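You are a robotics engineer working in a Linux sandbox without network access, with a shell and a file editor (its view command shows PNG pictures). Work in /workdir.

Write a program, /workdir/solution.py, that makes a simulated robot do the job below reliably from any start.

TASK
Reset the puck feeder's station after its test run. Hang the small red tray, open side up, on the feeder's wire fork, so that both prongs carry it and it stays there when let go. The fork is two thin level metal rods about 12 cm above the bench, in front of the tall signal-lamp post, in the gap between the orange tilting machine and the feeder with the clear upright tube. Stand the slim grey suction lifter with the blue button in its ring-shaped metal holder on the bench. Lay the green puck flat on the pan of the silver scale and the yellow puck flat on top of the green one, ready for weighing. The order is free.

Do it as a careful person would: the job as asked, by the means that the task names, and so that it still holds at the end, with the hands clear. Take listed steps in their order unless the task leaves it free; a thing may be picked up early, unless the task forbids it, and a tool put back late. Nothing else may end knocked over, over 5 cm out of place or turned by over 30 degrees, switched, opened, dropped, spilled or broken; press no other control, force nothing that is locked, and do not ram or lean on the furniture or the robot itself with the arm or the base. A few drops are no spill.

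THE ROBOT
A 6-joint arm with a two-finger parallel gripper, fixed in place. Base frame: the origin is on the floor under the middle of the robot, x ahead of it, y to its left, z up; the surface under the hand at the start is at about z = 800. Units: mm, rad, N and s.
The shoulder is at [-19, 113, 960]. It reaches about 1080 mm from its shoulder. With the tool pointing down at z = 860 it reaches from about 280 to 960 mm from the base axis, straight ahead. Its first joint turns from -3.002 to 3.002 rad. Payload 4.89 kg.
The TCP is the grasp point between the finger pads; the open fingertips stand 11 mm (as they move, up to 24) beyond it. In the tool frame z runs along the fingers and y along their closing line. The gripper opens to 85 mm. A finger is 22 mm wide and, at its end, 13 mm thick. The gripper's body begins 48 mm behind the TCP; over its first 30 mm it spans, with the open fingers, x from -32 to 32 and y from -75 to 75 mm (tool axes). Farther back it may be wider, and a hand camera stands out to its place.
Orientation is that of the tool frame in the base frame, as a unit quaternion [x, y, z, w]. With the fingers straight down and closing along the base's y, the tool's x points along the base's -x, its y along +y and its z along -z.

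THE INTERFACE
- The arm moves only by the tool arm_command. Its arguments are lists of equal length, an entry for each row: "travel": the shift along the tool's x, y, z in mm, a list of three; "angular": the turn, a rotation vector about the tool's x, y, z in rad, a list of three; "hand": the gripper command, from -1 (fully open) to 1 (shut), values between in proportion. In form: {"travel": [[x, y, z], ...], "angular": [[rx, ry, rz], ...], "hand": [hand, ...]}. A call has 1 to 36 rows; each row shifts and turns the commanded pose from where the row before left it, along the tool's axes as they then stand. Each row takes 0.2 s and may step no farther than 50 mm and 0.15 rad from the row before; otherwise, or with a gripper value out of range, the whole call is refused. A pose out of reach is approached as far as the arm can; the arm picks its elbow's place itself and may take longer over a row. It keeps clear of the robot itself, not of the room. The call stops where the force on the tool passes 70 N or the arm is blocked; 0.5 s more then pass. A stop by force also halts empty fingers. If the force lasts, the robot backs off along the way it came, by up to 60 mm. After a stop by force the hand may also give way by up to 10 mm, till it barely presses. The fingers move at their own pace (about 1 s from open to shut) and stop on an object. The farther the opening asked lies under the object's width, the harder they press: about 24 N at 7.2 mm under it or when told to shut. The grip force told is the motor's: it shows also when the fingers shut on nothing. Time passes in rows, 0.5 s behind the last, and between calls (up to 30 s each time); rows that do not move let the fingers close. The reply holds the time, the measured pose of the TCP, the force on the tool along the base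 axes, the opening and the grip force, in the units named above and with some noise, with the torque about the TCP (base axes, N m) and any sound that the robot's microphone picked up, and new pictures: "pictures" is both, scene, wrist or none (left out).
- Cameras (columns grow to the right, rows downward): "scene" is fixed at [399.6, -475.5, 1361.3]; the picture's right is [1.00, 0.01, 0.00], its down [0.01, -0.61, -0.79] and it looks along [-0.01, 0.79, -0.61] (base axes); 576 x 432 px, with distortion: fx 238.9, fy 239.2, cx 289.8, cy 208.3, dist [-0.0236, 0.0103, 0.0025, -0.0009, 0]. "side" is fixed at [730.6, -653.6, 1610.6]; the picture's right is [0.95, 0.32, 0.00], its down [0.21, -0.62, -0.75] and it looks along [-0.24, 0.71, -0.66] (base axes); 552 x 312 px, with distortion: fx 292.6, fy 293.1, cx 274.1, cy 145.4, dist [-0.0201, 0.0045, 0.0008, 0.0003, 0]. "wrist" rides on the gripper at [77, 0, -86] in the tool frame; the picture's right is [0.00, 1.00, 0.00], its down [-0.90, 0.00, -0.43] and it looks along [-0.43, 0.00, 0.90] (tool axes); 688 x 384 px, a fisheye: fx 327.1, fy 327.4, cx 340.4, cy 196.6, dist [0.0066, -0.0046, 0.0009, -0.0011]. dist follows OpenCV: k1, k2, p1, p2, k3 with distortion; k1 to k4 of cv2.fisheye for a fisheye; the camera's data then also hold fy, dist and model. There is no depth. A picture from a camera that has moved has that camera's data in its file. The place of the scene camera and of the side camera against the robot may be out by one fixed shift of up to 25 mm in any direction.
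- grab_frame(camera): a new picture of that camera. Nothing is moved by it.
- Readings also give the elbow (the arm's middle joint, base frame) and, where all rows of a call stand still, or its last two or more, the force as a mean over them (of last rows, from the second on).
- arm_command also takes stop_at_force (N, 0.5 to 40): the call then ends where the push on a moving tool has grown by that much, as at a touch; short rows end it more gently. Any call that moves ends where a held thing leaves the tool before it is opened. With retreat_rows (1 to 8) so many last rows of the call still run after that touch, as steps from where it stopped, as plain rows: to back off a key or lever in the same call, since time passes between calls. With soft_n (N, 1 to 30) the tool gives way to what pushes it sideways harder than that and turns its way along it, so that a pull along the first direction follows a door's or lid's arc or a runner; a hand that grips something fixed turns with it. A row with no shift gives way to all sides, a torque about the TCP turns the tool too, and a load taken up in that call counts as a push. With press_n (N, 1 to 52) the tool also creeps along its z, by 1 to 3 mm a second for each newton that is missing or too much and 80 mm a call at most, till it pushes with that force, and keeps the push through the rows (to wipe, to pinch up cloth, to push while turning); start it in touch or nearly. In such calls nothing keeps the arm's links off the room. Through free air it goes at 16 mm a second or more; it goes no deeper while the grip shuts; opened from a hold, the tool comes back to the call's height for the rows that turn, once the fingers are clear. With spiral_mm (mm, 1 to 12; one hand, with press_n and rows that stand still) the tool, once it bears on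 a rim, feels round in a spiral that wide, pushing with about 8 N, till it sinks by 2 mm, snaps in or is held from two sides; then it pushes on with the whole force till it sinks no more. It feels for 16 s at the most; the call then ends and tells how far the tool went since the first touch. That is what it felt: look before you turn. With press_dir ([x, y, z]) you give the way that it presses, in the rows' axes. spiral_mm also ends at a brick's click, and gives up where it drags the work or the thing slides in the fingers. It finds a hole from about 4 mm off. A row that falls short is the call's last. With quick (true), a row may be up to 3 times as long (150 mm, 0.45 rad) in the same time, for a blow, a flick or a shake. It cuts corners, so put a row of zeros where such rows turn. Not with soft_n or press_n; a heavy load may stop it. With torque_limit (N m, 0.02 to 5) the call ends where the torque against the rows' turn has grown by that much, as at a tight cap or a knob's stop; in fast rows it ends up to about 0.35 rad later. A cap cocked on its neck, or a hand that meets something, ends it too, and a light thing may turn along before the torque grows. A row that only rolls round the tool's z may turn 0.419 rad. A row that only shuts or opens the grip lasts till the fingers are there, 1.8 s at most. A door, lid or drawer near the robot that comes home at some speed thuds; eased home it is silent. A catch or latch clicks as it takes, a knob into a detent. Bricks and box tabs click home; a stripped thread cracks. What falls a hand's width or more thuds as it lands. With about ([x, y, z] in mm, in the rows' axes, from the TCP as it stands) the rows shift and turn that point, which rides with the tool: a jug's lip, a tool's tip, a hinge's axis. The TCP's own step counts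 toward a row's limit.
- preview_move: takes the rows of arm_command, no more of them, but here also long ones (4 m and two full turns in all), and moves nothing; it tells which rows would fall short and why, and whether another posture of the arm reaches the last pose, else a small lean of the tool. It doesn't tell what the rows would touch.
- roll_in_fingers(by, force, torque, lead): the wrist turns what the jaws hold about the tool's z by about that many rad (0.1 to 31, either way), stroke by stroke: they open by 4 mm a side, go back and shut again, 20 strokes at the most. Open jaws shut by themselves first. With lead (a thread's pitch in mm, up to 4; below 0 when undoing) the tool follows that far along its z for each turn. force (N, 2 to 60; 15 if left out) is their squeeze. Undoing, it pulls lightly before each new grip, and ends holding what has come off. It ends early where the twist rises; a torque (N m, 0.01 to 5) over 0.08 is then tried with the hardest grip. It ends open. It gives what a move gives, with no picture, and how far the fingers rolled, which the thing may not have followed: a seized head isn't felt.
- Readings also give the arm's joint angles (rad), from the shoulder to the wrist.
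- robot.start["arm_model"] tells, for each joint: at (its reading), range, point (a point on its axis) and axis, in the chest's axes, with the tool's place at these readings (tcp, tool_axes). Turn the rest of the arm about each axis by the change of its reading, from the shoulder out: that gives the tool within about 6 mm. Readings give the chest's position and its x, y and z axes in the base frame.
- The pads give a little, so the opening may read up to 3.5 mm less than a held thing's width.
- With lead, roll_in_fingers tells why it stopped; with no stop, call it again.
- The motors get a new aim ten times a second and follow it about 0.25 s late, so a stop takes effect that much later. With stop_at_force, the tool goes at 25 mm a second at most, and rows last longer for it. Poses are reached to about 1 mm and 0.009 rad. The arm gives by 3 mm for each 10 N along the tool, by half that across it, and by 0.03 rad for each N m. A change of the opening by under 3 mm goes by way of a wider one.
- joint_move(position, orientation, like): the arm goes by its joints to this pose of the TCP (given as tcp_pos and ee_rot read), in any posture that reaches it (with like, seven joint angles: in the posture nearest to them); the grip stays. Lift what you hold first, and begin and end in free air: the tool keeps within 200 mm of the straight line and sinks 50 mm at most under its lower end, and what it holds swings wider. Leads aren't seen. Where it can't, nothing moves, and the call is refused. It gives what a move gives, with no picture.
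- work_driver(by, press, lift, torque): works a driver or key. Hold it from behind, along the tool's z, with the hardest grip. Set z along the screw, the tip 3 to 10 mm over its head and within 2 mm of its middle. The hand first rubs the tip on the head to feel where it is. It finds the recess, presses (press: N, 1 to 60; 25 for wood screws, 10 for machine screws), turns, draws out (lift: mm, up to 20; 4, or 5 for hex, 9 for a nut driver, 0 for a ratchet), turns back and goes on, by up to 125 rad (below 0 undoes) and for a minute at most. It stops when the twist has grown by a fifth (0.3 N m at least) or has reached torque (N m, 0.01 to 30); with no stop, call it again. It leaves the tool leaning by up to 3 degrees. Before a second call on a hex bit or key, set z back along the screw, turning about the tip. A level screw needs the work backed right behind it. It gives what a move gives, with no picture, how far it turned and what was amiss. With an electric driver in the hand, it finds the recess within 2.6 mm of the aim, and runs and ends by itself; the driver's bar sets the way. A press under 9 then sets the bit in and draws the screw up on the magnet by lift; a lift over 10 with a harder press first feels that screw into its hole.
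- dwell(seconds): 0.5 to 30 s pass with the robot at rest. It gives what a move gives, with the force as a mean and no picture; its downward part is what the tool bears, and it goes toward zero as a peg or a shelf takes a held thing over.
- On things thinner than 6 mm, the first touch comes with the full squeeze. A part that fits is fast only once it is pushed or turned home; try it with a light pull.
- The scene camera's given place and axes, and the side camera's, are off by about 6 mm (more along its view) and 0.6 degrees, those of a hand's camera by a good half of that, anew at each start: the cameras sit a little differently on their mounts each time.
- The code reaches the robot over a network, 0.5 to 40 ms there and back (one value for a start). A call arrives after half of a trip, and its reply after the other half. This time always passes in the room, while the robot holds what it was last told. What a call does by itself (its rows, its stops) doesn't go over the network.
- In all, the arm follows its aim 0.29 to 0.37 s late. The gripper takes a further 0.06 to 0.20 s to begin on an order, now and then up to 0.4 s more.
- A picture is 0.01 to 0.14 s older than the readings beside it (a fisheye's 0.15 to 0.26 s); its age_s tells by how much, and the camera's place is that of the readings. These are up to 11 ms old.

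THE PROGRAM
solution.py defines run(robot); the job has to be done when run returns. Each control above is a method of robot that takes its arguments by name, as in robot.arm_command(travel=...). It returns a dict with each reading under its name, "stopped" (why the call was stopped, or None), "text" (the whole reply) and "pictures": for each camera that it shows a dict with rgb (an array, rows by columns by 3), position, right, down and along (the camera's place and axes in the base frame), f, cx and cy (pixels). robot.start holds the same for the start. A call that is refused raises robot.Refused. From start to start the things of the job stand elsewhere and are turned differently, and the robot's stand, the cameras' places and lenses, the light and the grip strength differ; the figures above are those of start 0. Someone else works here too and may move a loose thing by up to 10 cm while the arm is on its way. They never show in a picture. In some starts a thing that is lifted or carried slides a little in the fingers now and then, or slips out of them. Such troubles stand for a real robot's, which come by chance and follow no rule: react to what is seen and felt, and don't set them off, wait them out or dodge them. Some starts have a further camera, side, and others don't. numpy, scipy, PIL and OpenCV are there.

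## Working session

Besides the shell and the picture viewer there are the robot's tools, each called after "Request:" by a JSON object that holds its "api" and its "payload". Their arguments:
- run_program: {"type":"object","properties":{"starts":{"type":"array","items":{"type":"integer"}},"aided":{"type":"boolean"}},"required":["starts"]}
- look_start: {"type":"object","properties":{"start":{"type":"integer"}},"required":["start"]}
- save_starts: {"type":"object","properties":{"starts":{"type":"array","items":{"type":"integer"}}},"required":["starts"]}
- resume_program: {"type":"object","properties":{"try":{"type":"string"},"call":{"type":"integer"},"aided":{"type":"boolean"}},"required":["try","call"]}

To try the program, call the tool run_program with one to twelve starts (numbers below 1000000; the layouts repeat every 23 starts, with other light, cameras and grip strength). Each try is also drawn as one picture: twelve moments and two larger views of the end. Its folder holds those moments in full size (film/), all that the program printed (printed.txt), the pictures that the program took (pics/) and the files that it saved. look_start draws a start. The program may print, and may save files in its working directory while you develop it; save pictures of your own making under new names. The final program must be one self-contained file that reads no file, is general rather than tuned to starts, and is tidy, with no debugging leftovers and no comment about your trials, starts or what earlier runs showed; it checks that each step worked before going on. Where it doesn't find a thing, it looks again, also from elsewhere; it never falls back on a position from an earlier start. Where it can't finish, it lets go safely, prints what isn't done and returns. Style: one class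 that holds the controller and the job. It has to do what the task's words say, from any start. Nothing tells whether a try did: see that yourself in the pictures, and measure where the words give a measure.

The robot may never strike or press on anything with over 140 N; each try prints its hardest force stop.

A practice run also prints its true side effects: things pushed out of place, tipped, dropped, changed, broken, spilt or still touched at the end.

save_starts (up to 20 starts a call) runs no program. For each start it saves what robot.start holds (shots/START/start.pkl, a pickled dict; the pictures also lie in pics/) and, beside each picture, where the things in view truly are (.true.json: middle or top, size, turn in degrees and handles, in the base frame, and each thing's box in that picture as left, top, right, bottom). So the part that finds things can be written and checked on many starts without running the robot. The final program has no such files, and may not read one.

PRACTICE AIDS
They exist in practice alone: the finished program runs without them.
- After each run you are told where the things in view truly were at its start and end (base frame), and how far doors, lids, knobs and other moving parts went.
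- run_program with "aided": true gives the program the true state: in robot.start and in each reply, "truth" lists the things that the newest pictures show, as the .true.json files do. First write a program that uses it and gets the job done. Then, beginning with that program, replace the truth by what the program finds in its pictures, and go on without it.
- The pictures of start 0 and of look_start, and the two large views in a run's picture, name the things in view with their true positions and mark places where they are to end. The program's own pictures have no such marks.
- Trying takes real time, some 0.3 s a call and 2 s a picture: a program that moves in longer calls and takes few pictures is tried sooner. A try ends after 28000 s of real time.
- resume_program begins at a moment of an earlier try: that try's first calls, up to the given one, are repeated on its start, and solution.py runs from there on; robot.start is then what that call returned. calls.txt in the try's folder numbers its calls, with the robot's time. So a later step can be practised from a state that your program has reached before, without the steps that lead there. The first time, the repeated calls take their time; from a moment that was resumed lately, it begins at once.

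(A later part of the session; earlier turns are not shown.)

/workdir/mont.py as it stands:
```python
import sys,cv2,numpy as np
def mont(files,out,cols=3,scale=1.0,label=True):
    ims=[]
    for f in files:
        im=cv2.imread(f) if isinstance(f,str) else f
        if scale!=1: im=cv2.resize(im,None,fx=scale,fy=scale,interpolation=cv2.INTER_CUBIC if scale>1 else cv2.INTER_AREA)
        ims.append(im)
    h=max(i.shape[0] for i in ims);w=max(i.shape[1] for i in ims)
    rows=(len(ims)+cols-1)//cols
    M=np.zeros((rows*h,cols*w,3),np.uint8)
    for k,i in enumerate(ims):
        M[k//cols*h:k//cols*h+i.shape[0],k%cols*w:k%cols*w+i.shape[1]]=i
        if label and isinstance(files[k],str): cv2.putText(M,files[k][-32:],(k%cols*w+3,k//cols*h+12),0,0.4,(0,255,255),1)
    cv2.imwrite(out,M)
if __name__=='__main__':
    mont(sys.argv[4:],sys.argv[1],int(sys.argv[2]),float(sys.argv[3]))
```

View /tmp/m.png

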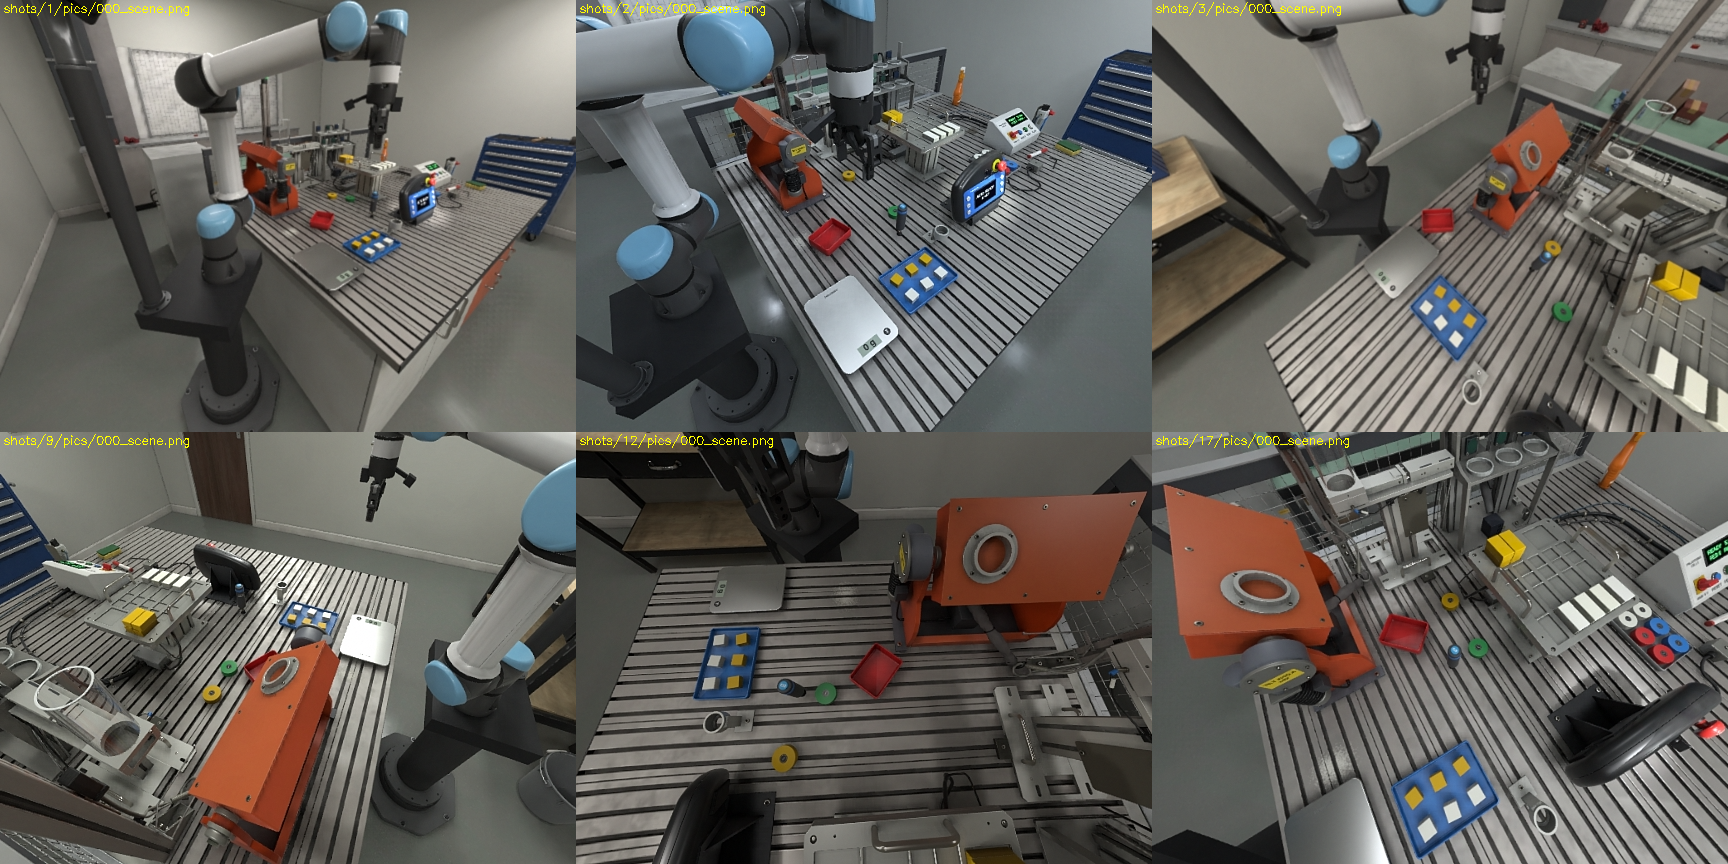

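View /tmp/m2.png

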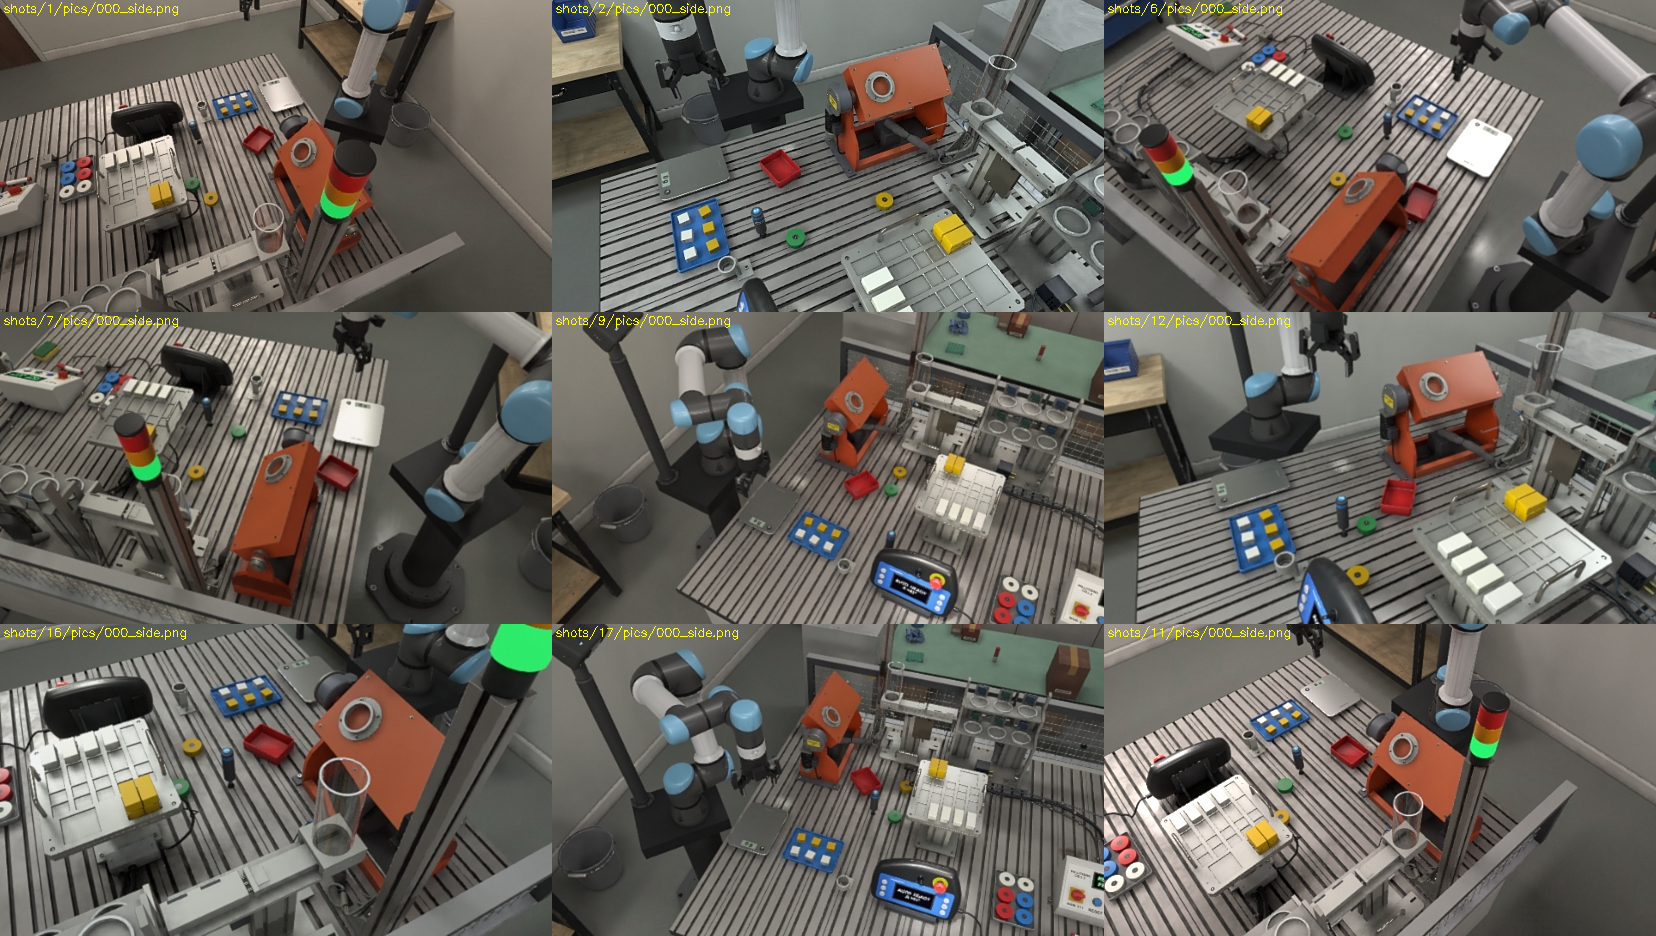

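```bash
cd /workdir; cat > tab2.py <<'E'
import json,pickle,glob,numpy as np
def truth(s):
    T={}
    for f in sorted(glob.glob(f'shots/{s}/pics/*.true.json')):
        for t in json.load(open(f))['things']:
            T[(t['name'],tuple(t.get('centre',t.get('top'))))]=t
    return list(T.values())
def station(s):
    T=truth(s)
    h=[t for t in T if t['name']=='lifter holder'][0]
    a=np.radians(h['yaw']);R=np.array([[np.cos(a),-np.sin(a)],[np.sin(a),np.cos(a)]])
    o=np.array(h['top'][:2])-R@np.array([124,-775])
    return o,a,R
if __name__=='__main__':
  for s in range(23):
    T=truth(s);o,a,R=station(s)
    out=[f'{s:2d} yaw {np.degrees(a):4.0f} base {np.round(R.T@-o).astype(int)}']
    for t in T:
        if t['name'] in('catch tray','suction lifter','puck','bench scale pan'):
            p=R.T@(np.array(t.get('centre',t.get('top'))[:2])-o)
            out.append(f"{t['name'][:3]} {np.round(p).astype(int)}"+(f" {t['yaw']-np.degrees(a):.0f}" if t['name'][0] in 'cb' else '')+(f" tilt{t['tilt']}" if t.get('tilt') else ''))
    print(' '.join(out))
  names={}
  for s in range(40):
    T=truth(s);o,a,R=station(s)
    for t in T:
        if t['name'] not in names:
            p=t.get('centre',t.get('top'))
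            names[t['name']]=(np.round(R.T@(np.array(p[:2])-o)),p[2],{k:v for k,v in t.items() if k not in('name','box','centre','top')})
  for k,v in names.items(): print(k,v)
E
python3 tab2.py
```

```text
 0 yaw    0 base [-611 -505] cat [-265 -478] -52 suc [  78 -619] puc [ 195 -522] ben [-266 -750] 0 puc [ 188 -226]
 1 yaw   45 base [-611 -505] cat [ -63 -512] 122 suc [ 186 -612] puc [ 256 -409] ben [-266 -734] 0 puc [ 203 -317]
 2 yaw    0 base [-661 -455] cat [-157 -540] 105 suc [  47 -664] puc [ 100 -582] ben [-266 -794] 0 puc [  94 -287]
 3 yaw  -45 base [-711 -606] cat [-279 -470] 136 suc [  91 -381] puc [ 224 -443] ben [-266 -648] 0 puc [ 106 -267]
 4 yaw  -45 base [-661 -556] cat [-239 -506] 86 suc [  78 -514] puc [ 221 -589] ben [-266 -730] 0 puc [ 195 -332]
 5 yaw  -45 base [-711 -606] cat [ -94 -421] -118 suc [  55 -368] puc [  42 -455] ben [-266 -577] 0 puc [ 187 -453]
 6 yaw    0 base [-711 -605] cat [-204 -415] -173 suc [  39 -587] puc [ 177 -512] ben [-266 -718] 0 puc [  71 -332]
 7 yaw  -45 base [-711 -506] cat [-264 -439] 68 suc [ 242 -549] puc [ 124 -535] ben [-302 -677] 0 puc [ 205 -318]
 8 yaw    0 base [-661 -555] cat [ -84 -444] 177 suc [ 114 -619] puc [ 206 -592] ben [-266 -622] 0 puc [ 103 -242]
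 9 yaw    0 base [-661 -555] cat [  13 -391] -30 suc [ 231 -624] puc [ 131 -353] ben [-266 -643] 0 puc [ 127 -248]
10 yaw    0 base [-611 -505] cat [-130 -448] -55 suc [ 248 -452] puc [  53 -490] ben [-266 -646] 0 puc [ 204 -335]
11 yaw    0 base [-611 -405] cat [-126 -498] 6 suc [  58 -548] puc [ 137 -530] ben [-266 -782] 0 puc [ 221 -427]
12 yaw   45 base [-611 -605] cat [  16 -405] 50 suc [  62 -602] puc [  67 -537] ben [-266 -768] 0 puc [ 209 -631]
13 yaw  -45 base [-761 -556] cat [-302 -370] -76 suc [ 181 -566] puc [ 185 -393] ben [-266 -584] 0 puc [ 137 -477]
14 yaw  -45 base [-661 -556] cat [  43 -460] -74 suc [ 178 -627] puc [ 135 -228] ben [-266 -572] 0 puc [ 230 -297]
15 yaw    0 base [-611 -655] cat [  -6 -500] 88 suc [ 216 -631] puc [ 237 -483] ben [-266 -717] 0 puc [ 168 -396]
16 yaw    0 base [-661 -555] cat [ -33 -473] 29 suc [ 116 -393] puc [ 242 -435] ben [-304 -677] 0 puc [ 163 -563]
17 yaw   45 base [-611 -605] cat [  58 -268] -135 suc [ 133 -412] puc [ 220 -407] ben [-266 -619] 0 puc [ 230 -236]
18 yaw    0 base [-611 -605] cat [  68 -495] -8 suc [  64 -685] puc [ 234 -600] ben [-266 -754] 0 puc [  63 -376]
19 yaw   45 base [-611 -505] cat [  14 -463] -68 suc [ 242 -449] puc [ 238 -534] ben [-266 -612] 0 puc [ 101 -279]
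20 yaw    0 base [-661 -555] cat [ -34 -477] 121 suc [ 102 -495] puc [ 125 -328] ben [-266 -767] 0 puc [ 102 -606]
21 yaw    0 base [-611 -705] cat [  57 -464] -67 suc [ 178 -325] puc [  67 -316] ben [-266 -611] 0 puc [ 232 -477]
22 yaw    0 base [-611 -505] cat [-181 -505] 18 suc [ 182 -578] puc [  44 -497] ben [-266 -708] 0 puc [  86 -337]
catch tray (array([-265., -478.]), 817.0, {'size': [90.0, 120.0, 35.0], 'yaw': -52.0, 'tilt': 0, 'foot_top_z': [800.0, 835.0]})
tray fork under the feeder outlet (array([0., 0.]), 925.0, {'size': [92.0, 124.0], 'yaw': 0.0})
suction lifter (array([  78., -619.]), 864.0, {'size': [31.0, 31.0, 129.0], 'yaw': 88.0, 'tilt': 0, 'foot_top_z': [800.0, 929.0]})
lifter holder (array([ 124., -775.]), 842.0, {'size': [36.0, 36.0], 'yaw': 0.0})
puck (array([ 195., -522.]), 810.0, {'size': [54.0, 54.0, 20.0], 'yaw': 162.0, 'tilt': 0, 'foot_top_z': [800.0, 820.0]})
bench scale pan (array([-266., -750.]), 818.0, {'size': [146.0, 140.0], 'yaw': 0.0})
orange cradle (array([-137., -136.]), 1057.0, {'moves': 'turns', 'axis': [0.0, 1.0, 0.0], 'pivot': [474.0, 525.0, 1057.0], 'now': 41.0, 'shut_open': [-45.0, 45.0]})
bench scale tare button (array([-212., -838.]), 819.0, {'handles': [[518.0, 47.0, 821.0]], 'moves': 'slides', 'axis': [0.0, 0.0, -1.0], 'now': -0.0, 'shut_open': [0.0, 2.0]})
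square block (array([ -92., -804.]), 814.0, {'size': [30.0, 30.0, 20.0], 'yaw': 50.0, 'tilt': 0, 'foot_top_z': [804.0, 824.0]})
bench scale (array([-266., -752.]), 809.0, {'size': [170.0, 220.0, 18.0], 'yaw': 45.0, 'tilt': 0, 'foot_top_z': [800.0, 818.0]})
lifter button (array([  47., -664.]), 931.0, {'handles': [[708.0, -209.0, 933.0]], 'moves': 'slides', 'axis': [0.0, 0.0, -1.0], 'now': -0.0, 'shut_open': [0.0, 2.0]})
block tray (array([ -31., -832.]), 808.0, {'size': [200.0, 140.0, 16.0], 'yaw': -1.0, 'tilt': 0, 'foot_top_z': [800.0, 816.0]})
pendant feed key (array([ 259., -760.]), 917.0, {'handles': [[870.0, -257.0, 917.0]], 'moves': 'slides', 'axis': [0.0, 0.95, -0.33], 'now': -0.0, 'shut_open': [0.0, 2.0]})
box (array([ 355., -485.]), 996.0, {'size': [30.0, 60.0, 20.0], 'yaw': 1.0, 'tilt': 0, 'foot_top_z': [986.0, 1006.0]})
```

```bash
cd /workdir; mkdir -p dev; cat > dev/base.py <<'E'
import numpy as np, cv2, pickle
from scipy.spatial.transform import Rotation as Rot
def rz(a): return Rot.from_rotvec([0,0,a]).as_matrix()
DOWN=np.diag([-1.,1,-1])
class B:
    def __init__(s,robot):
        s.r=robot; s.last=robot.start; s.hand=-1; s.n=0; s.log=[]
        T=robot.start.get('truth')
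        s.truth={}
        s.note(robot.start)
    def note(s,rep):
        s.last=rep
        s.p=np.array(rep['tcp_pos'],float); s.R=Rot.from_quat(rep['ee_rot']).as_matrix()
        for t in rep.get('truth') or []:
            s.truth[t['name']]=t
        return rep
    def setst(s,o,a):
        s.o=np.array([o[0],o[1],0.]); s.a=a; s.S=rz(a)
    def W(s,p): return s.o+s.S@np.array(p,float)
    def rows(s,p,R,step=40,astep=0.13):
        d=np.array(p)-s.p; rv=Rot.from_matrix(s.R.T@R).as_rotvec()
        n=int(max(1,np.ceil(np.linalg.norm(d)/step),np.ceil(np.linalg.norm(rv)/astep)))
        tr=[];an=[];Rc=s.R.copy();dR=Rot.from_rotvec(rv/n).as_matrix()
        for i in range(n):
            tr.append((Rc.T@d/n).tolist());an.append((rv/n).tolist());Rc=Rc@dR
        return tr,an
    def go(s,p,R=None,step=40,**kw):
        R=s.R if R is None else R
        tr,an=s.rows(p,R,step)
        for i in range(0,len(tr),36):
            rep=s.note(s.r.arm_command(travel=tr[i:i+36],angular=an[i:i+36],hand=[s.hand]*len(tr[i:i+36]),**kw))
        e=np.round(s.p-p,1); 
        print('go',np.round(p),'err',e,np.round(Rot.from_matrix(s.R.T@R).as_rotvec(),4),'stop',rep['stopped'],'F',rep['wrist_force'],'q',rep['joint angles'],'t',rep['clock'])
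        return rep
    def grip(s,h,n=1):
        s.hand=h
        rep=s.note(s.r.arm_command(travel=[[0,0,0]]*n,angular=[[0,0,0]]*n,hand=[h]*n))
        print('grip',h,rep['width'],rep['finger_force'],rep['wrist_force'],rep['moment'])
        return rep
    def pic(s,cam='wrist'):
        rep=s.r.grab_frame(camera=cam)
        for t in rep.get('truth') or []: s.truth[t['name']]=t
        return rep
    def camto(s,c,target,up_az=None):
        # tool pose so that the camera sits at c and looks at target; picture right is level
        al=np.array(target,float)-c; al/=np.linalg.norm(al)
        if up_az is None: up_az=np.arctan2(al[1],al[0])
        f=np.array([np.cos(up_az),np.sin(up_az),0])
        right=np.cross([0,0,1.],f); right-=al*(right@al); right/=np.linalg.norm(right)
        down=np.cross(al,right)
        C=np.column_stack([right,down,al])
        Ct=np.array([[0,1,0],[-0.9022,0,-0.4312],[-0.4312,0,0.9022]]).T
        R=C@Ct.T
        R=Rot.from_matrix(R).as_matrix()
        return c-R@np.array([77,0,-86.]),R
E
cat > dev/e1.py <<'E'
def run(robot):
    b=B(robot)
    h=b.truth['lifter holder']; a=np.radians(h['yaw'])
    b.setst(np.array(h['top'])-rz(a)@np.array([124,-775,0]),a)
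    print(robot.start.keys())
    b.go(b.p+[0,0,40])
    def view(c,t,az=None):
        p,R=b.camto(b.W(c),b.W(t),None if az is None else np.radians(az)+a)
        b.go(p,R); r=b.pic(); return r
    r=view([-100,-500,1330],[-20,-500,800],0)
    print(r.keys()); print(r['text'])
    view([-300,-750,1200],[-260,-750,800],0)
    view([0,-780,1150],[124,-775,800],0)
    view([0,-450,1300],[0,0,925],90)
    view([40,-350,1200],[0,0,925],90)
    view([40,-260,1130],[0,0,925],90)
    b.pic('scene');b.pic('side')
    view([40,-400,1100],[0,0,925],90)
    view([120,-400,1150],[0,0,925])
    view([0,-450,1300],[0,0,925],90)
E
cat dev/base.py dev/e1.py > solution.py
```

```text
(no output)
```

Request:
{"api": "run_program", "payload": {"starts": [0], "aided": true}}

```text
start 0: the program ran to its end; ended at 20 s after 21 calls; force stops 0; side effects: none; picture: runs/004_start0/film.png
truly, at the start (base frame, mm): catch tray middle [346.0, 27.0, 817.0], turned -52.0 degrees; tray fork under the feeder outlet top [611.0, 505.0, 925.0], turned 0.0 degrees; suction lifter middle [689.0, -114.0, 864.0], turned 88.0 degrees; lifter holder top [735.0, -270.0, 842.0], turned 0.0 degrees; puck middle [806.0, -17.0, 810.0], turned 162.0 degrees; bench scale pan top [345.0, -245.0, 818.0], turned 0.0 degrees; puck middle [799.0, 279.0, 810.0], turned 55.0 degrees; orange cradle middle [474.0, 369.0, 1057.0], turned to 41.0 degrees (shut -45.0, open 45.0)
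truly, at the end (base frame, mm): catch tray middle [346.0, 27.0, 817.0], turned -52.0 degrees; tray fork under the feeder outlet top [611.0, 505.0, 925.0], turned 0.0 degrees; suction lifter middle [689.0, -114.0, 864.0], turned 88.0 degrees; lifter holder top [735.0, -270.0, 842.0], turned 0.0 degrees; puck middle [806.0, -17.0, 810.0], turned 162.0 degrees; bench scale pan top [345.0, -245.0, 818.0], turned 0.0 degrees; puck middle [799.0, 279.0, 810.0], turned 55.0 degrees; orange cradle middle [474.0, 369.0, 1057.0], turned to 41.0 degrees (shut -45.0, open 45.0); box middle [930.0, 223.0, 1016.0], turned 1.0 degrees; box middle [932.0, 225.0, 996.0], turned 1.0 degrees; box middle [962.0, 223.0, 1016.0], turned 0.0 degrees; lifter button middle [689.0, -114.0, 931.0], slid to -0.0 (shut 0.0, open 2.0); pusher middle [797.0, 505.0, 1055.0], slid to 0.0 (shut 0.0, open 78.0); box middle [963.0, 225.0, 996.0], turned 1.0 degrees
truly, parts that move: orange cradle turns from -45 (shut) to 45 (open) degrees: 41 at the start, 41 to 41 on the way, 41 at the end; lifter button slides from 0 (shut) to 2 (open) mm: -0 at the start, -0 to -0 on the way, -0 at the end; bench scale tare button slides from 0 (shut) to 2 (open) mm: -0 at the start, -0 to -0 on the way, -0 at the end; pendant feed key slides from 0 (shut) to 2 (open) mm: -0 at the start, -0 to -0 on the way, -0 at the end; scan key slides from 0 (shut) to 2 (open) mm: -0 at the start, -0 to -0 on the way, -0 at the end; clear key slides from 0 (shut) to 2 (open) mm: -0 at the start, -0 to -0 on the way, -0 at the end; pusher slides from 0 (shut) to 78 (open) mm: 0 at the start, 0 to 0 on the way, 0 at the end
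dict_keys(['stopped', 'text', 'clock', 'tcp_pos', 'ee_rot', 'wrist_force', 'moment', 'width', 'finger_force', 'joint angles', 'elbow', 'chest position', 'chest axes', 'truth', 'pictures', 'arm_model'])
go [ 354.  368. 1261.] err [-1.  -1.2  0.5] [0.002 0.002 0.   ] stop None F [-0.2, 0.4, -0.2] q [0.607, -0.054, 0.0, 1.318, 1.264, 1.571, 0.607] t 0.9
go [ 560.    5. 1225.] err [-0.1  0.8 -0.9] [-0.0017 -0.0011 -0.0023] stop None F [-0.4, 0.5, -1.0] q [-0.227, 0.192, 0.0, 1.101, 1.005, 1.637, -0.216] t 3.8
dict_keys(['stopped', 'text', 'taken', 'truth', 'pictures'])
taken
go [ 354. -245. 1093.] err [ 0.5 -0.8  0.5] [ 0.0023  0.0067 -0.0016] stop None F [-0.5, 0.0, 0.3] q [-0.883, -0.14, 0.0, 1.805, 1.443, 1.831, -0.852] t 6.3
go [ 679. -274. 1056.] err [ 1.2  1.7 -2.1] [-0.0024 -0.0108  0.0006] stop None F [0.0, 0.7, -1.0] q [-0.592, 0.49, 0.0, 1.157, 1.546, 1.627, -0.597] t 8.9
go [ 611.  161. 1254.] err [-2.3 -1.   1. ] [-0.0049  0.0001  0.004 ] stop None F [0.7, -0.2, 0.2] q [-0.138, 0.131, 0.0, 1.185, 1.257, 1.145, -1.724] t 12.4
go [ 641.  262. 1157.] err [-2.5  0.5  2.5] [ 0.0006  0.0011 -0.001 ] stop None F [0.1, 0.6, -0.3] q [0.037, 0.265, 0.0, 1.271, 1.464, 1.11, -1.609] t 14.1
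go [ 638.  351. 1087.] err [-0.2  0.6 -0.7] [-0.0002 -0.0031  0.0012] stop None F [0.7, 0.2, -0.2] q [0.182, 0.36, 0.0, 1.342, 1.67, 1.108, -1.477] t 15.4
go [ 641.  219. 1085.] err [ 2.1 -2.2 -1.7] [ 0.0007  0.0049 -0.0022] stop None F [-0.6, -0.2, 0.1] q [-0.126, 0.262, 0.0, 1.525, 1.573, 0.878, -1.841] t 17.0
go [ 699.  213. 1126.] err [-0.5  1.4 -0.8] [ 0.0039 -0.0043  0.0041] stop None F [0.0, 0.4, 0.1] q [-0.082, 0.445, 0.0, 1.115, 1.297, 0.997, -2.028] t 18.1
go [ 611.  161. 1254.] err [ 1.6  0.3 -0.1] [-0.004   0.009  -0.0049] stop None F [-0.7, -0.8, 0.0] q [-0.138, 0.138, 0.0, 1.18, 1.258, 1.136, -1.716] t 19.7
```

```bash
cd /workdir; ls runs/004_start0 runs/004_start0/pics | head -70 | tr '\n' ' '; python3 mont.py /tmp/m.png 2 1.3 $(ls runs/004_start0/pics/*wrist.png | tail -n +2)
```

```text
runs/004_start0: calls.txt film film.png pics printed.txt solution.py  runs/004_start0/pics: 000_scene.json 000_scene.png 000_side.json 000_side.png 000_wrist.json 000_wrist.png 003_wrist.json 003_wrist.png 006_wrist.json 006_wrist.png 008_wrist.json 008_wrist.png 011_wrist.json 011_wrist.png 013_wrist.json 013_wrist.png 015_wrist.json 015_wrist.png 016_scene.json 016_scene.png 017_side.json 017_side.png 019_wrist.json 019_wrist.png 021_wrist.json 021_wrist.png 023_wrist.json 023_wrist.png 
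```

View /tmp/m.png

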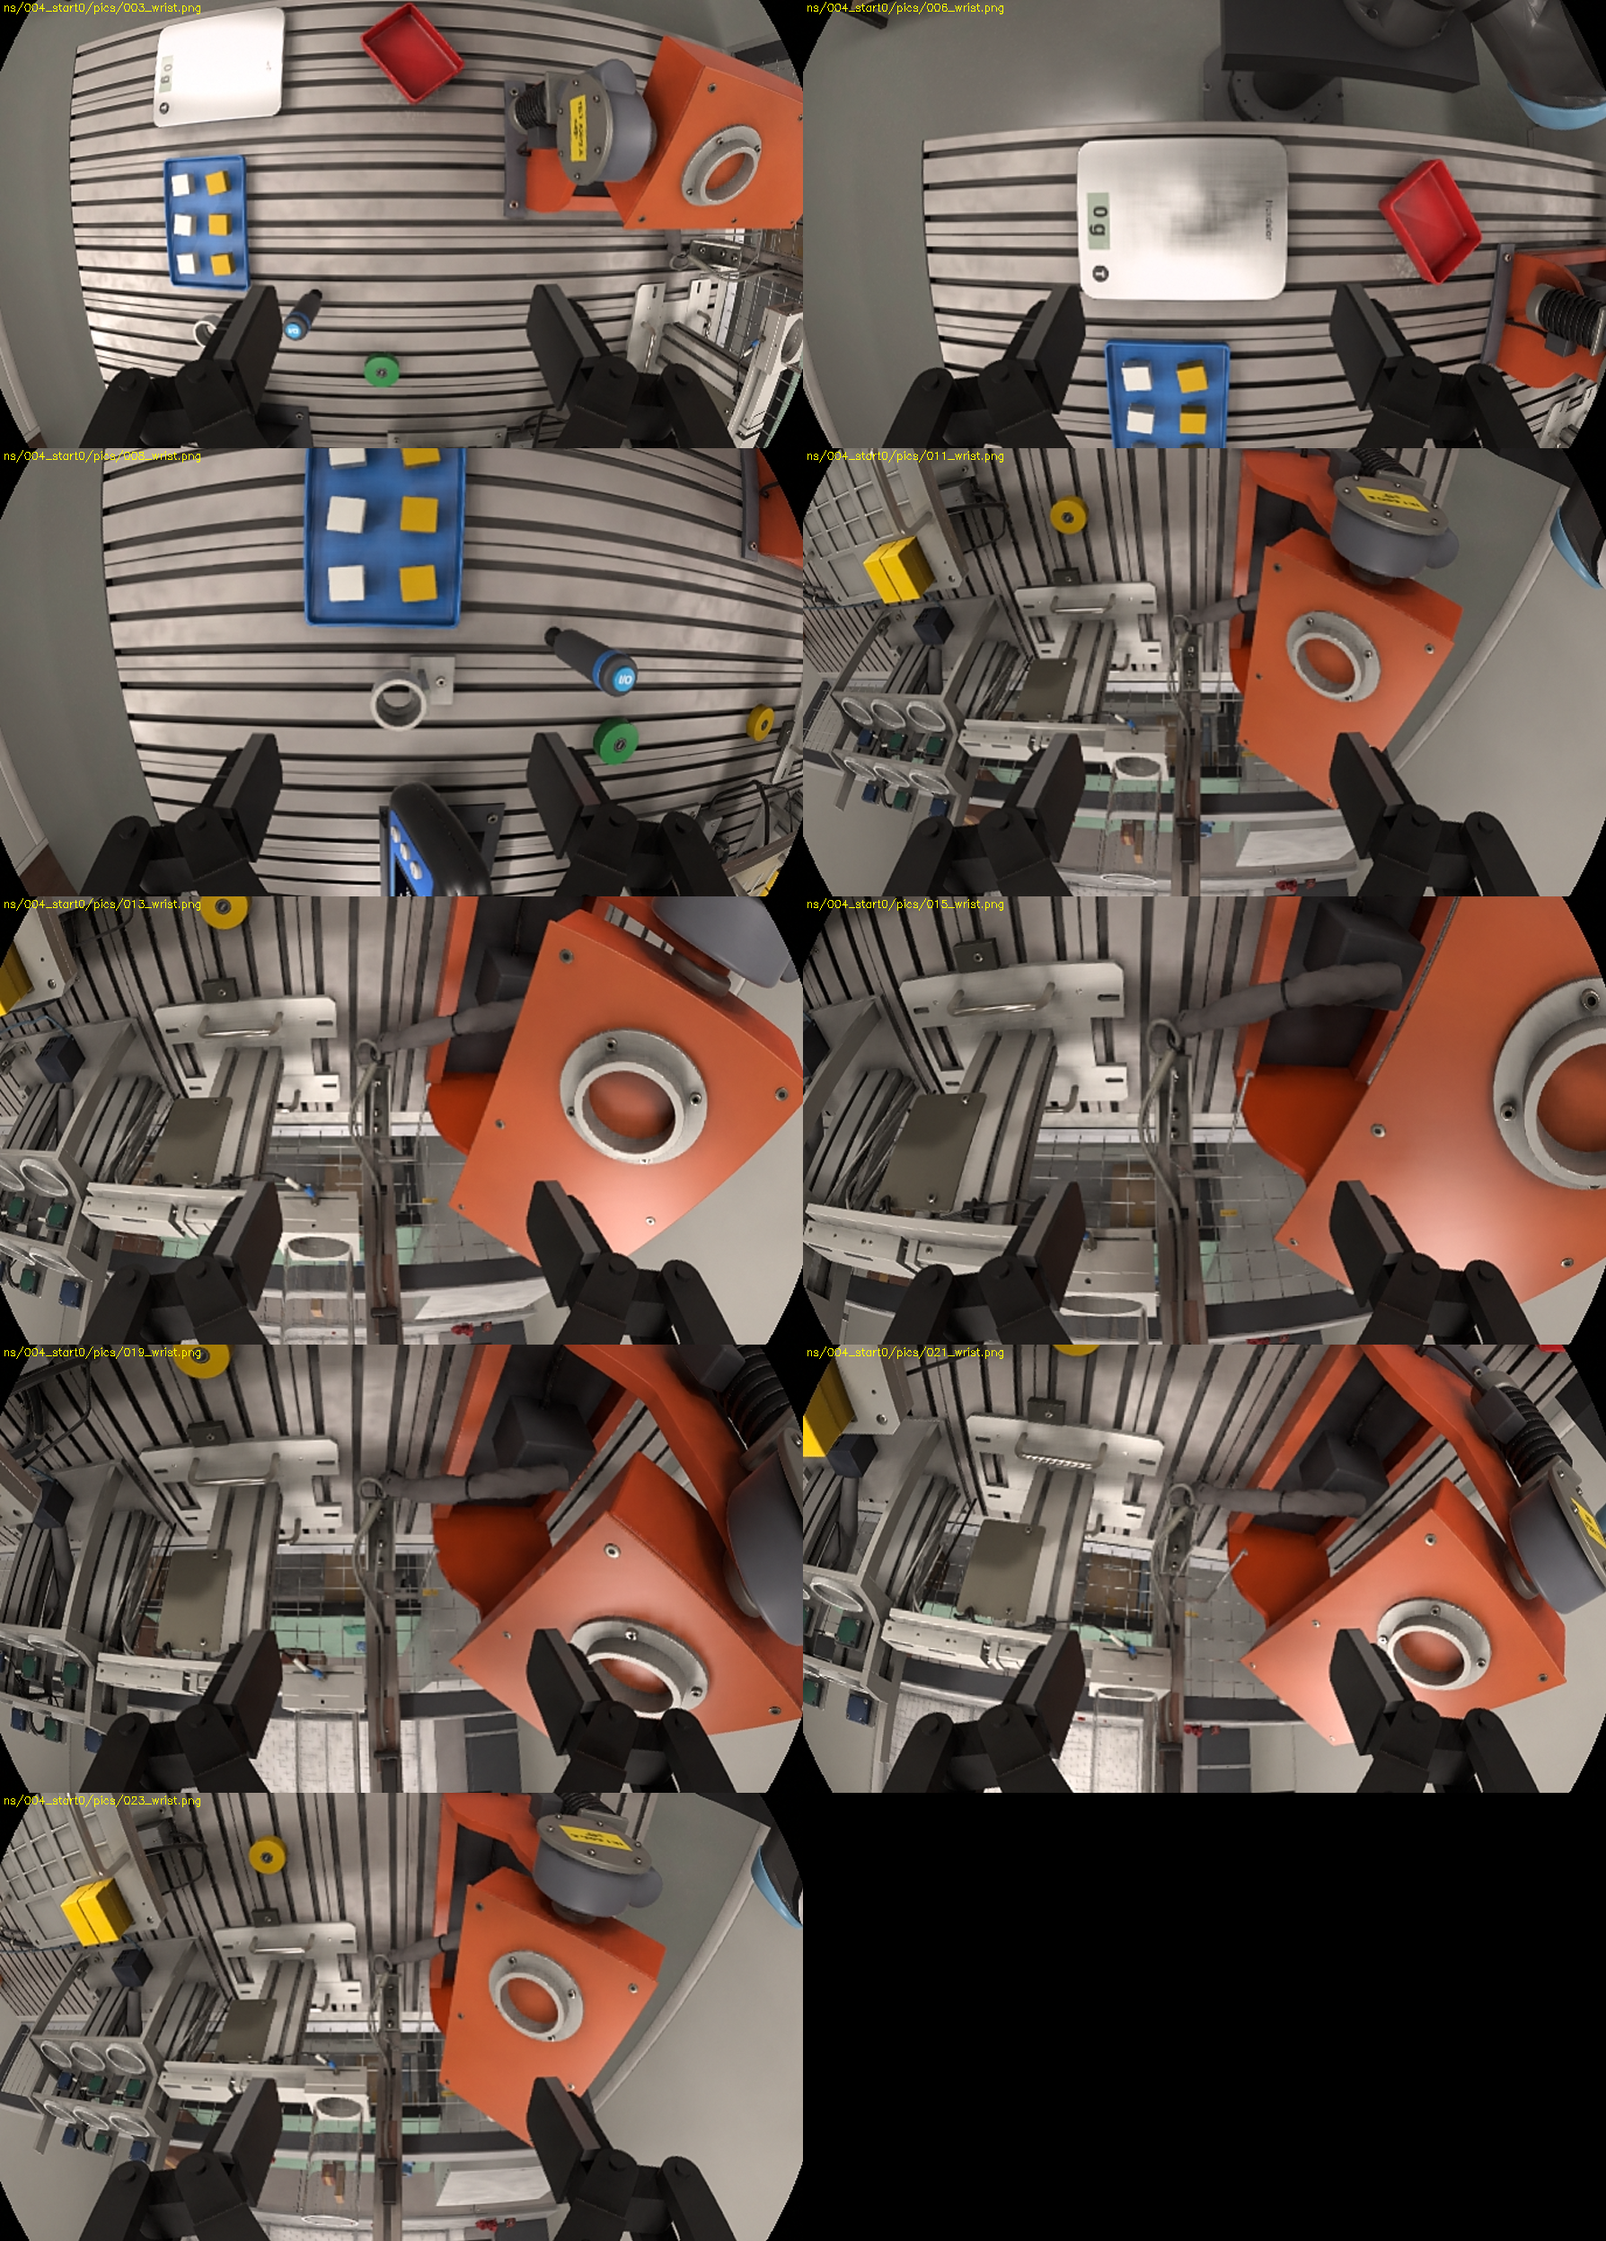

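```bash
cd /workdir; cat > cam.py <<'E'
import json,cv2,numpy as np
class Cam:
    def __init__(s,d,rgb=None):
        s.c=np.array(d['position'],float)
        A=np.array([d['right'],d['down'],d['along']],float)
        u,_,vt=np.linalg.svd(A); s.A=u@vt
        s.fx=d['f'];s.fy=d.get('fy',d['f']);s.cx=d['cx'];s.cy=d['cy'];s.dist=np.array(d.get('dist',[0]*5),float);s.fish=d.get('model')=='fisheye'
        s.rgb=d.get('rgb',rgb)
        s.K=np.array([[s.fx,0,s.cx],[0,s.fy,s.cy],[0,0,1]])
    def proj(s,P):
        P=np.asarray(P,float);q=(P-s.c)@s.A.T
        x,y,z=q[...,0],q[...,1],q[...,2]
        if s.fish:
            r=np.hypot(x,y)+1e-9;t=np.arctan2(r,z);k=s.dist;t2=t*t
            td=t*(1+t2*(k[0]+t2*(k[1]+t2*(k[2]+t2*k[3]))))
            u,v=x*td/r,y*td/r
        else:
            a,b=x/z,y/z;r2=a*a+b*b;k1,k2,p1,p2,k3=s.dist
            g=1+r2*(k1+r2*(k2+r2*k3))
            u=a*g+2*p1*a*b+p2*(r2+2*a*a);v=b*g+p1*(r2+2*b*b)+2*p2*a*b
        return np.stack([s.fx*u+s.cx,s.fy*v+s.cy],-1)
    def ray(s,uv):
        uv=np.asarray(uv,float);sh=uv.shape[:-1];uv=uv.reshape(-1,2)
        if s.fish:
            a=(uv[:,0]-s.cx)/s.fx;b=(uv[:,1]-s.cy)/s.fy;td=np.hypot(a,b)+1e-12;t=td.copy();k=s.dist
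            for _ in range(6):
                t2=t*t;t=td/(1+t2*(k[0]+t2*(k[1]+t2*(k[2]+t2*k[3]))))
            d=np.stack([a/td*np.sin(t),b/td*np.sin(t),np.cos(t)],-1)
        else:
            n=cv2.undistortPoints(uv.reshape(-1,1,2),s.K,s.dist).reshape(-1,2)
            d=np.c_[n,np.ones(len(n))];d/=np.linalg.norm(d,axis=1)[:,None]
        return (d@s.A).reshape(sh+(3,))
    def onz(s,uv,z):
        d=s.ray(uv);return s.c+d*((z-s.c[2])/d[...,2])[...,None]
def load(f):
    f=f.rsplit('.',1)[0] if f.endswith(('.png','.json')) else f
    return Cam(json.load(open(f+'.json')),cv2.imread(f+'.png')[...,::-1].copy())
def virt(cam,target,fov_mm,size=600,up=(0,0,1)):
    """upright pinhole view from the same place, centred on target"""
    al=np.array(target,float)-cam.c;D=np.linalg.norm(al);al/=D
    r=np.cross(al,up);r/=np.linalg.norm(r);dn=np.cross(al,r)
    f=size*D/fov_mm
    v=Cam(dict(position=cam.c,right=r,down=dn,along=al,f=f,cx=size/2,cy=size/2))
    u=(np.arange(size)-size/2)/f
    X,Y=np.meshgrid(u,u)
    m=cam.proj(cam.c+100*(al+X[...,None]*r+Y[...,None]*dn)).astype(np.float32)
    v.rgb=cv2.remap(cam.rgb,m[...,0],m[...,1],cv2.INTER_CUBIC)
    return v
def ortho(cam,c,half,res,z,a=0):
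    n=int(2*half/res);u=(np.arange(n)-(n-1)/2)*res
    X,Y=np.meshgrid(u,-u);ca,sa=np.cos(a),np.sin(a)
    P=np.stack([c[0]+ca*X-sa*Y,c[1]+sa*X+ca*Y,np.full_like(X,z)],-1)
    m=cam.proj(P).astype(np.float32)
    return cv2.remap(cam.rgb,m[...,0],m[...,1],cv2.INTER_CUBIC)
def tri(cams,uvs):
    A=np.zeros((3,3));b=np.zeros(3)
    for c,uv in zip(cams,uvs):
        d=c.ray(uv);M=np.eye(3)-np.outer(d,d);A+=M;b+=M@c.c
    p=np.linalg.solve(A,b)
    return p,[np.round(c.proj(p)-uv,1).tolist() for c,uv in zip(cams,uvs)]
E
python3 - <<'E'
from cam import *
from mont import mont
ims=[]
for n in ('015','013','021','019'):
    c=load(f'runs/004_start0/pics/{n}_wrist.png')
    v=virt(c,[611,505,925],300,640);im=v.rgb[...,::-1].copy()
    for sx in(-1,1):
        for sy in(-1,1):
            cv2.circle(im,tuple(np.round(v.proj([611+46*sx,505+62*sy,925])).astype(int)),3,(0,255,0),1)
    ims.append(im)
mont(ims,'/tmp/m.png',2)
E
```

```text
(no output)
```

View /tmp/m.png

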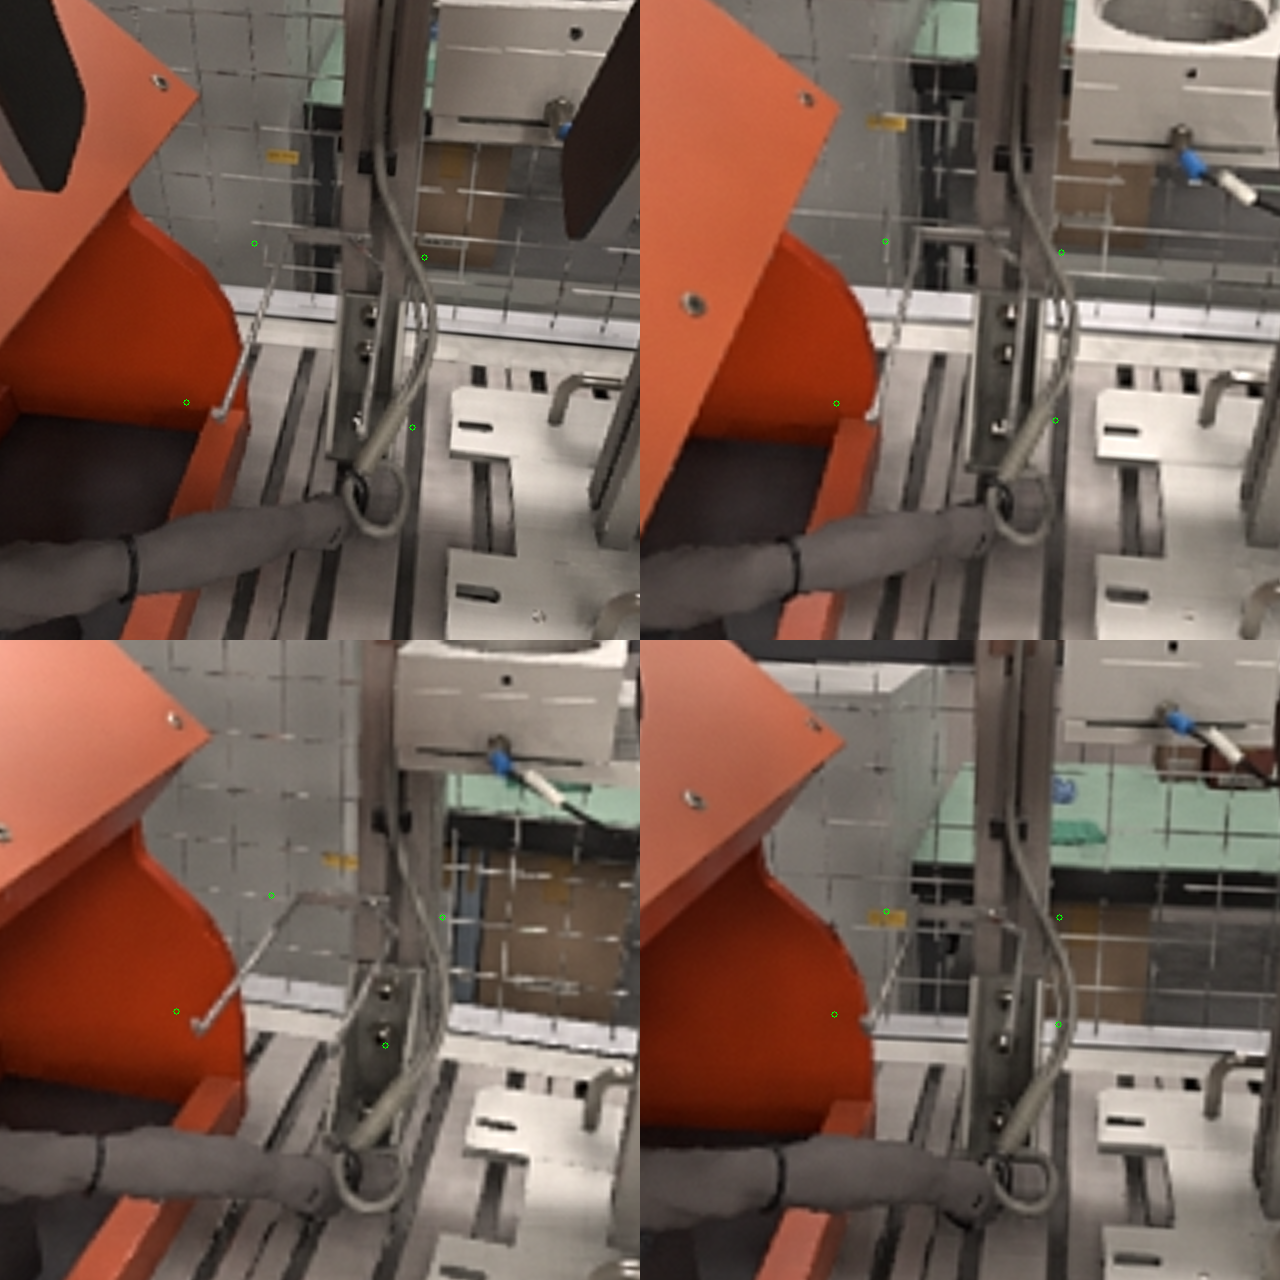

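```bash
cd /workdir; cat > grid.py <<'E'
import cv2,numpy as np
from mont import mont
def gridded(f,k=2,crop=None):
    im=cv2.imread(f) if isinstance(f,str) else f
    x0,y0,x1,y1=crop or (0,0,im.shape[1],im.shape[0])
    im=cv2.resize(im[y0:y1,x0:x1],None,fx=k,fy=k,interpolation=cv2.INTER_CUBIC)
    return im
E
python3 - <<'E'
from grid import *
mont([gridded(f'runs/004_start0/pics/{n}_wrist.png',2) for n in('011','021','003')],'/tmp/m.png',1)
E
```

```text
(no output)
```

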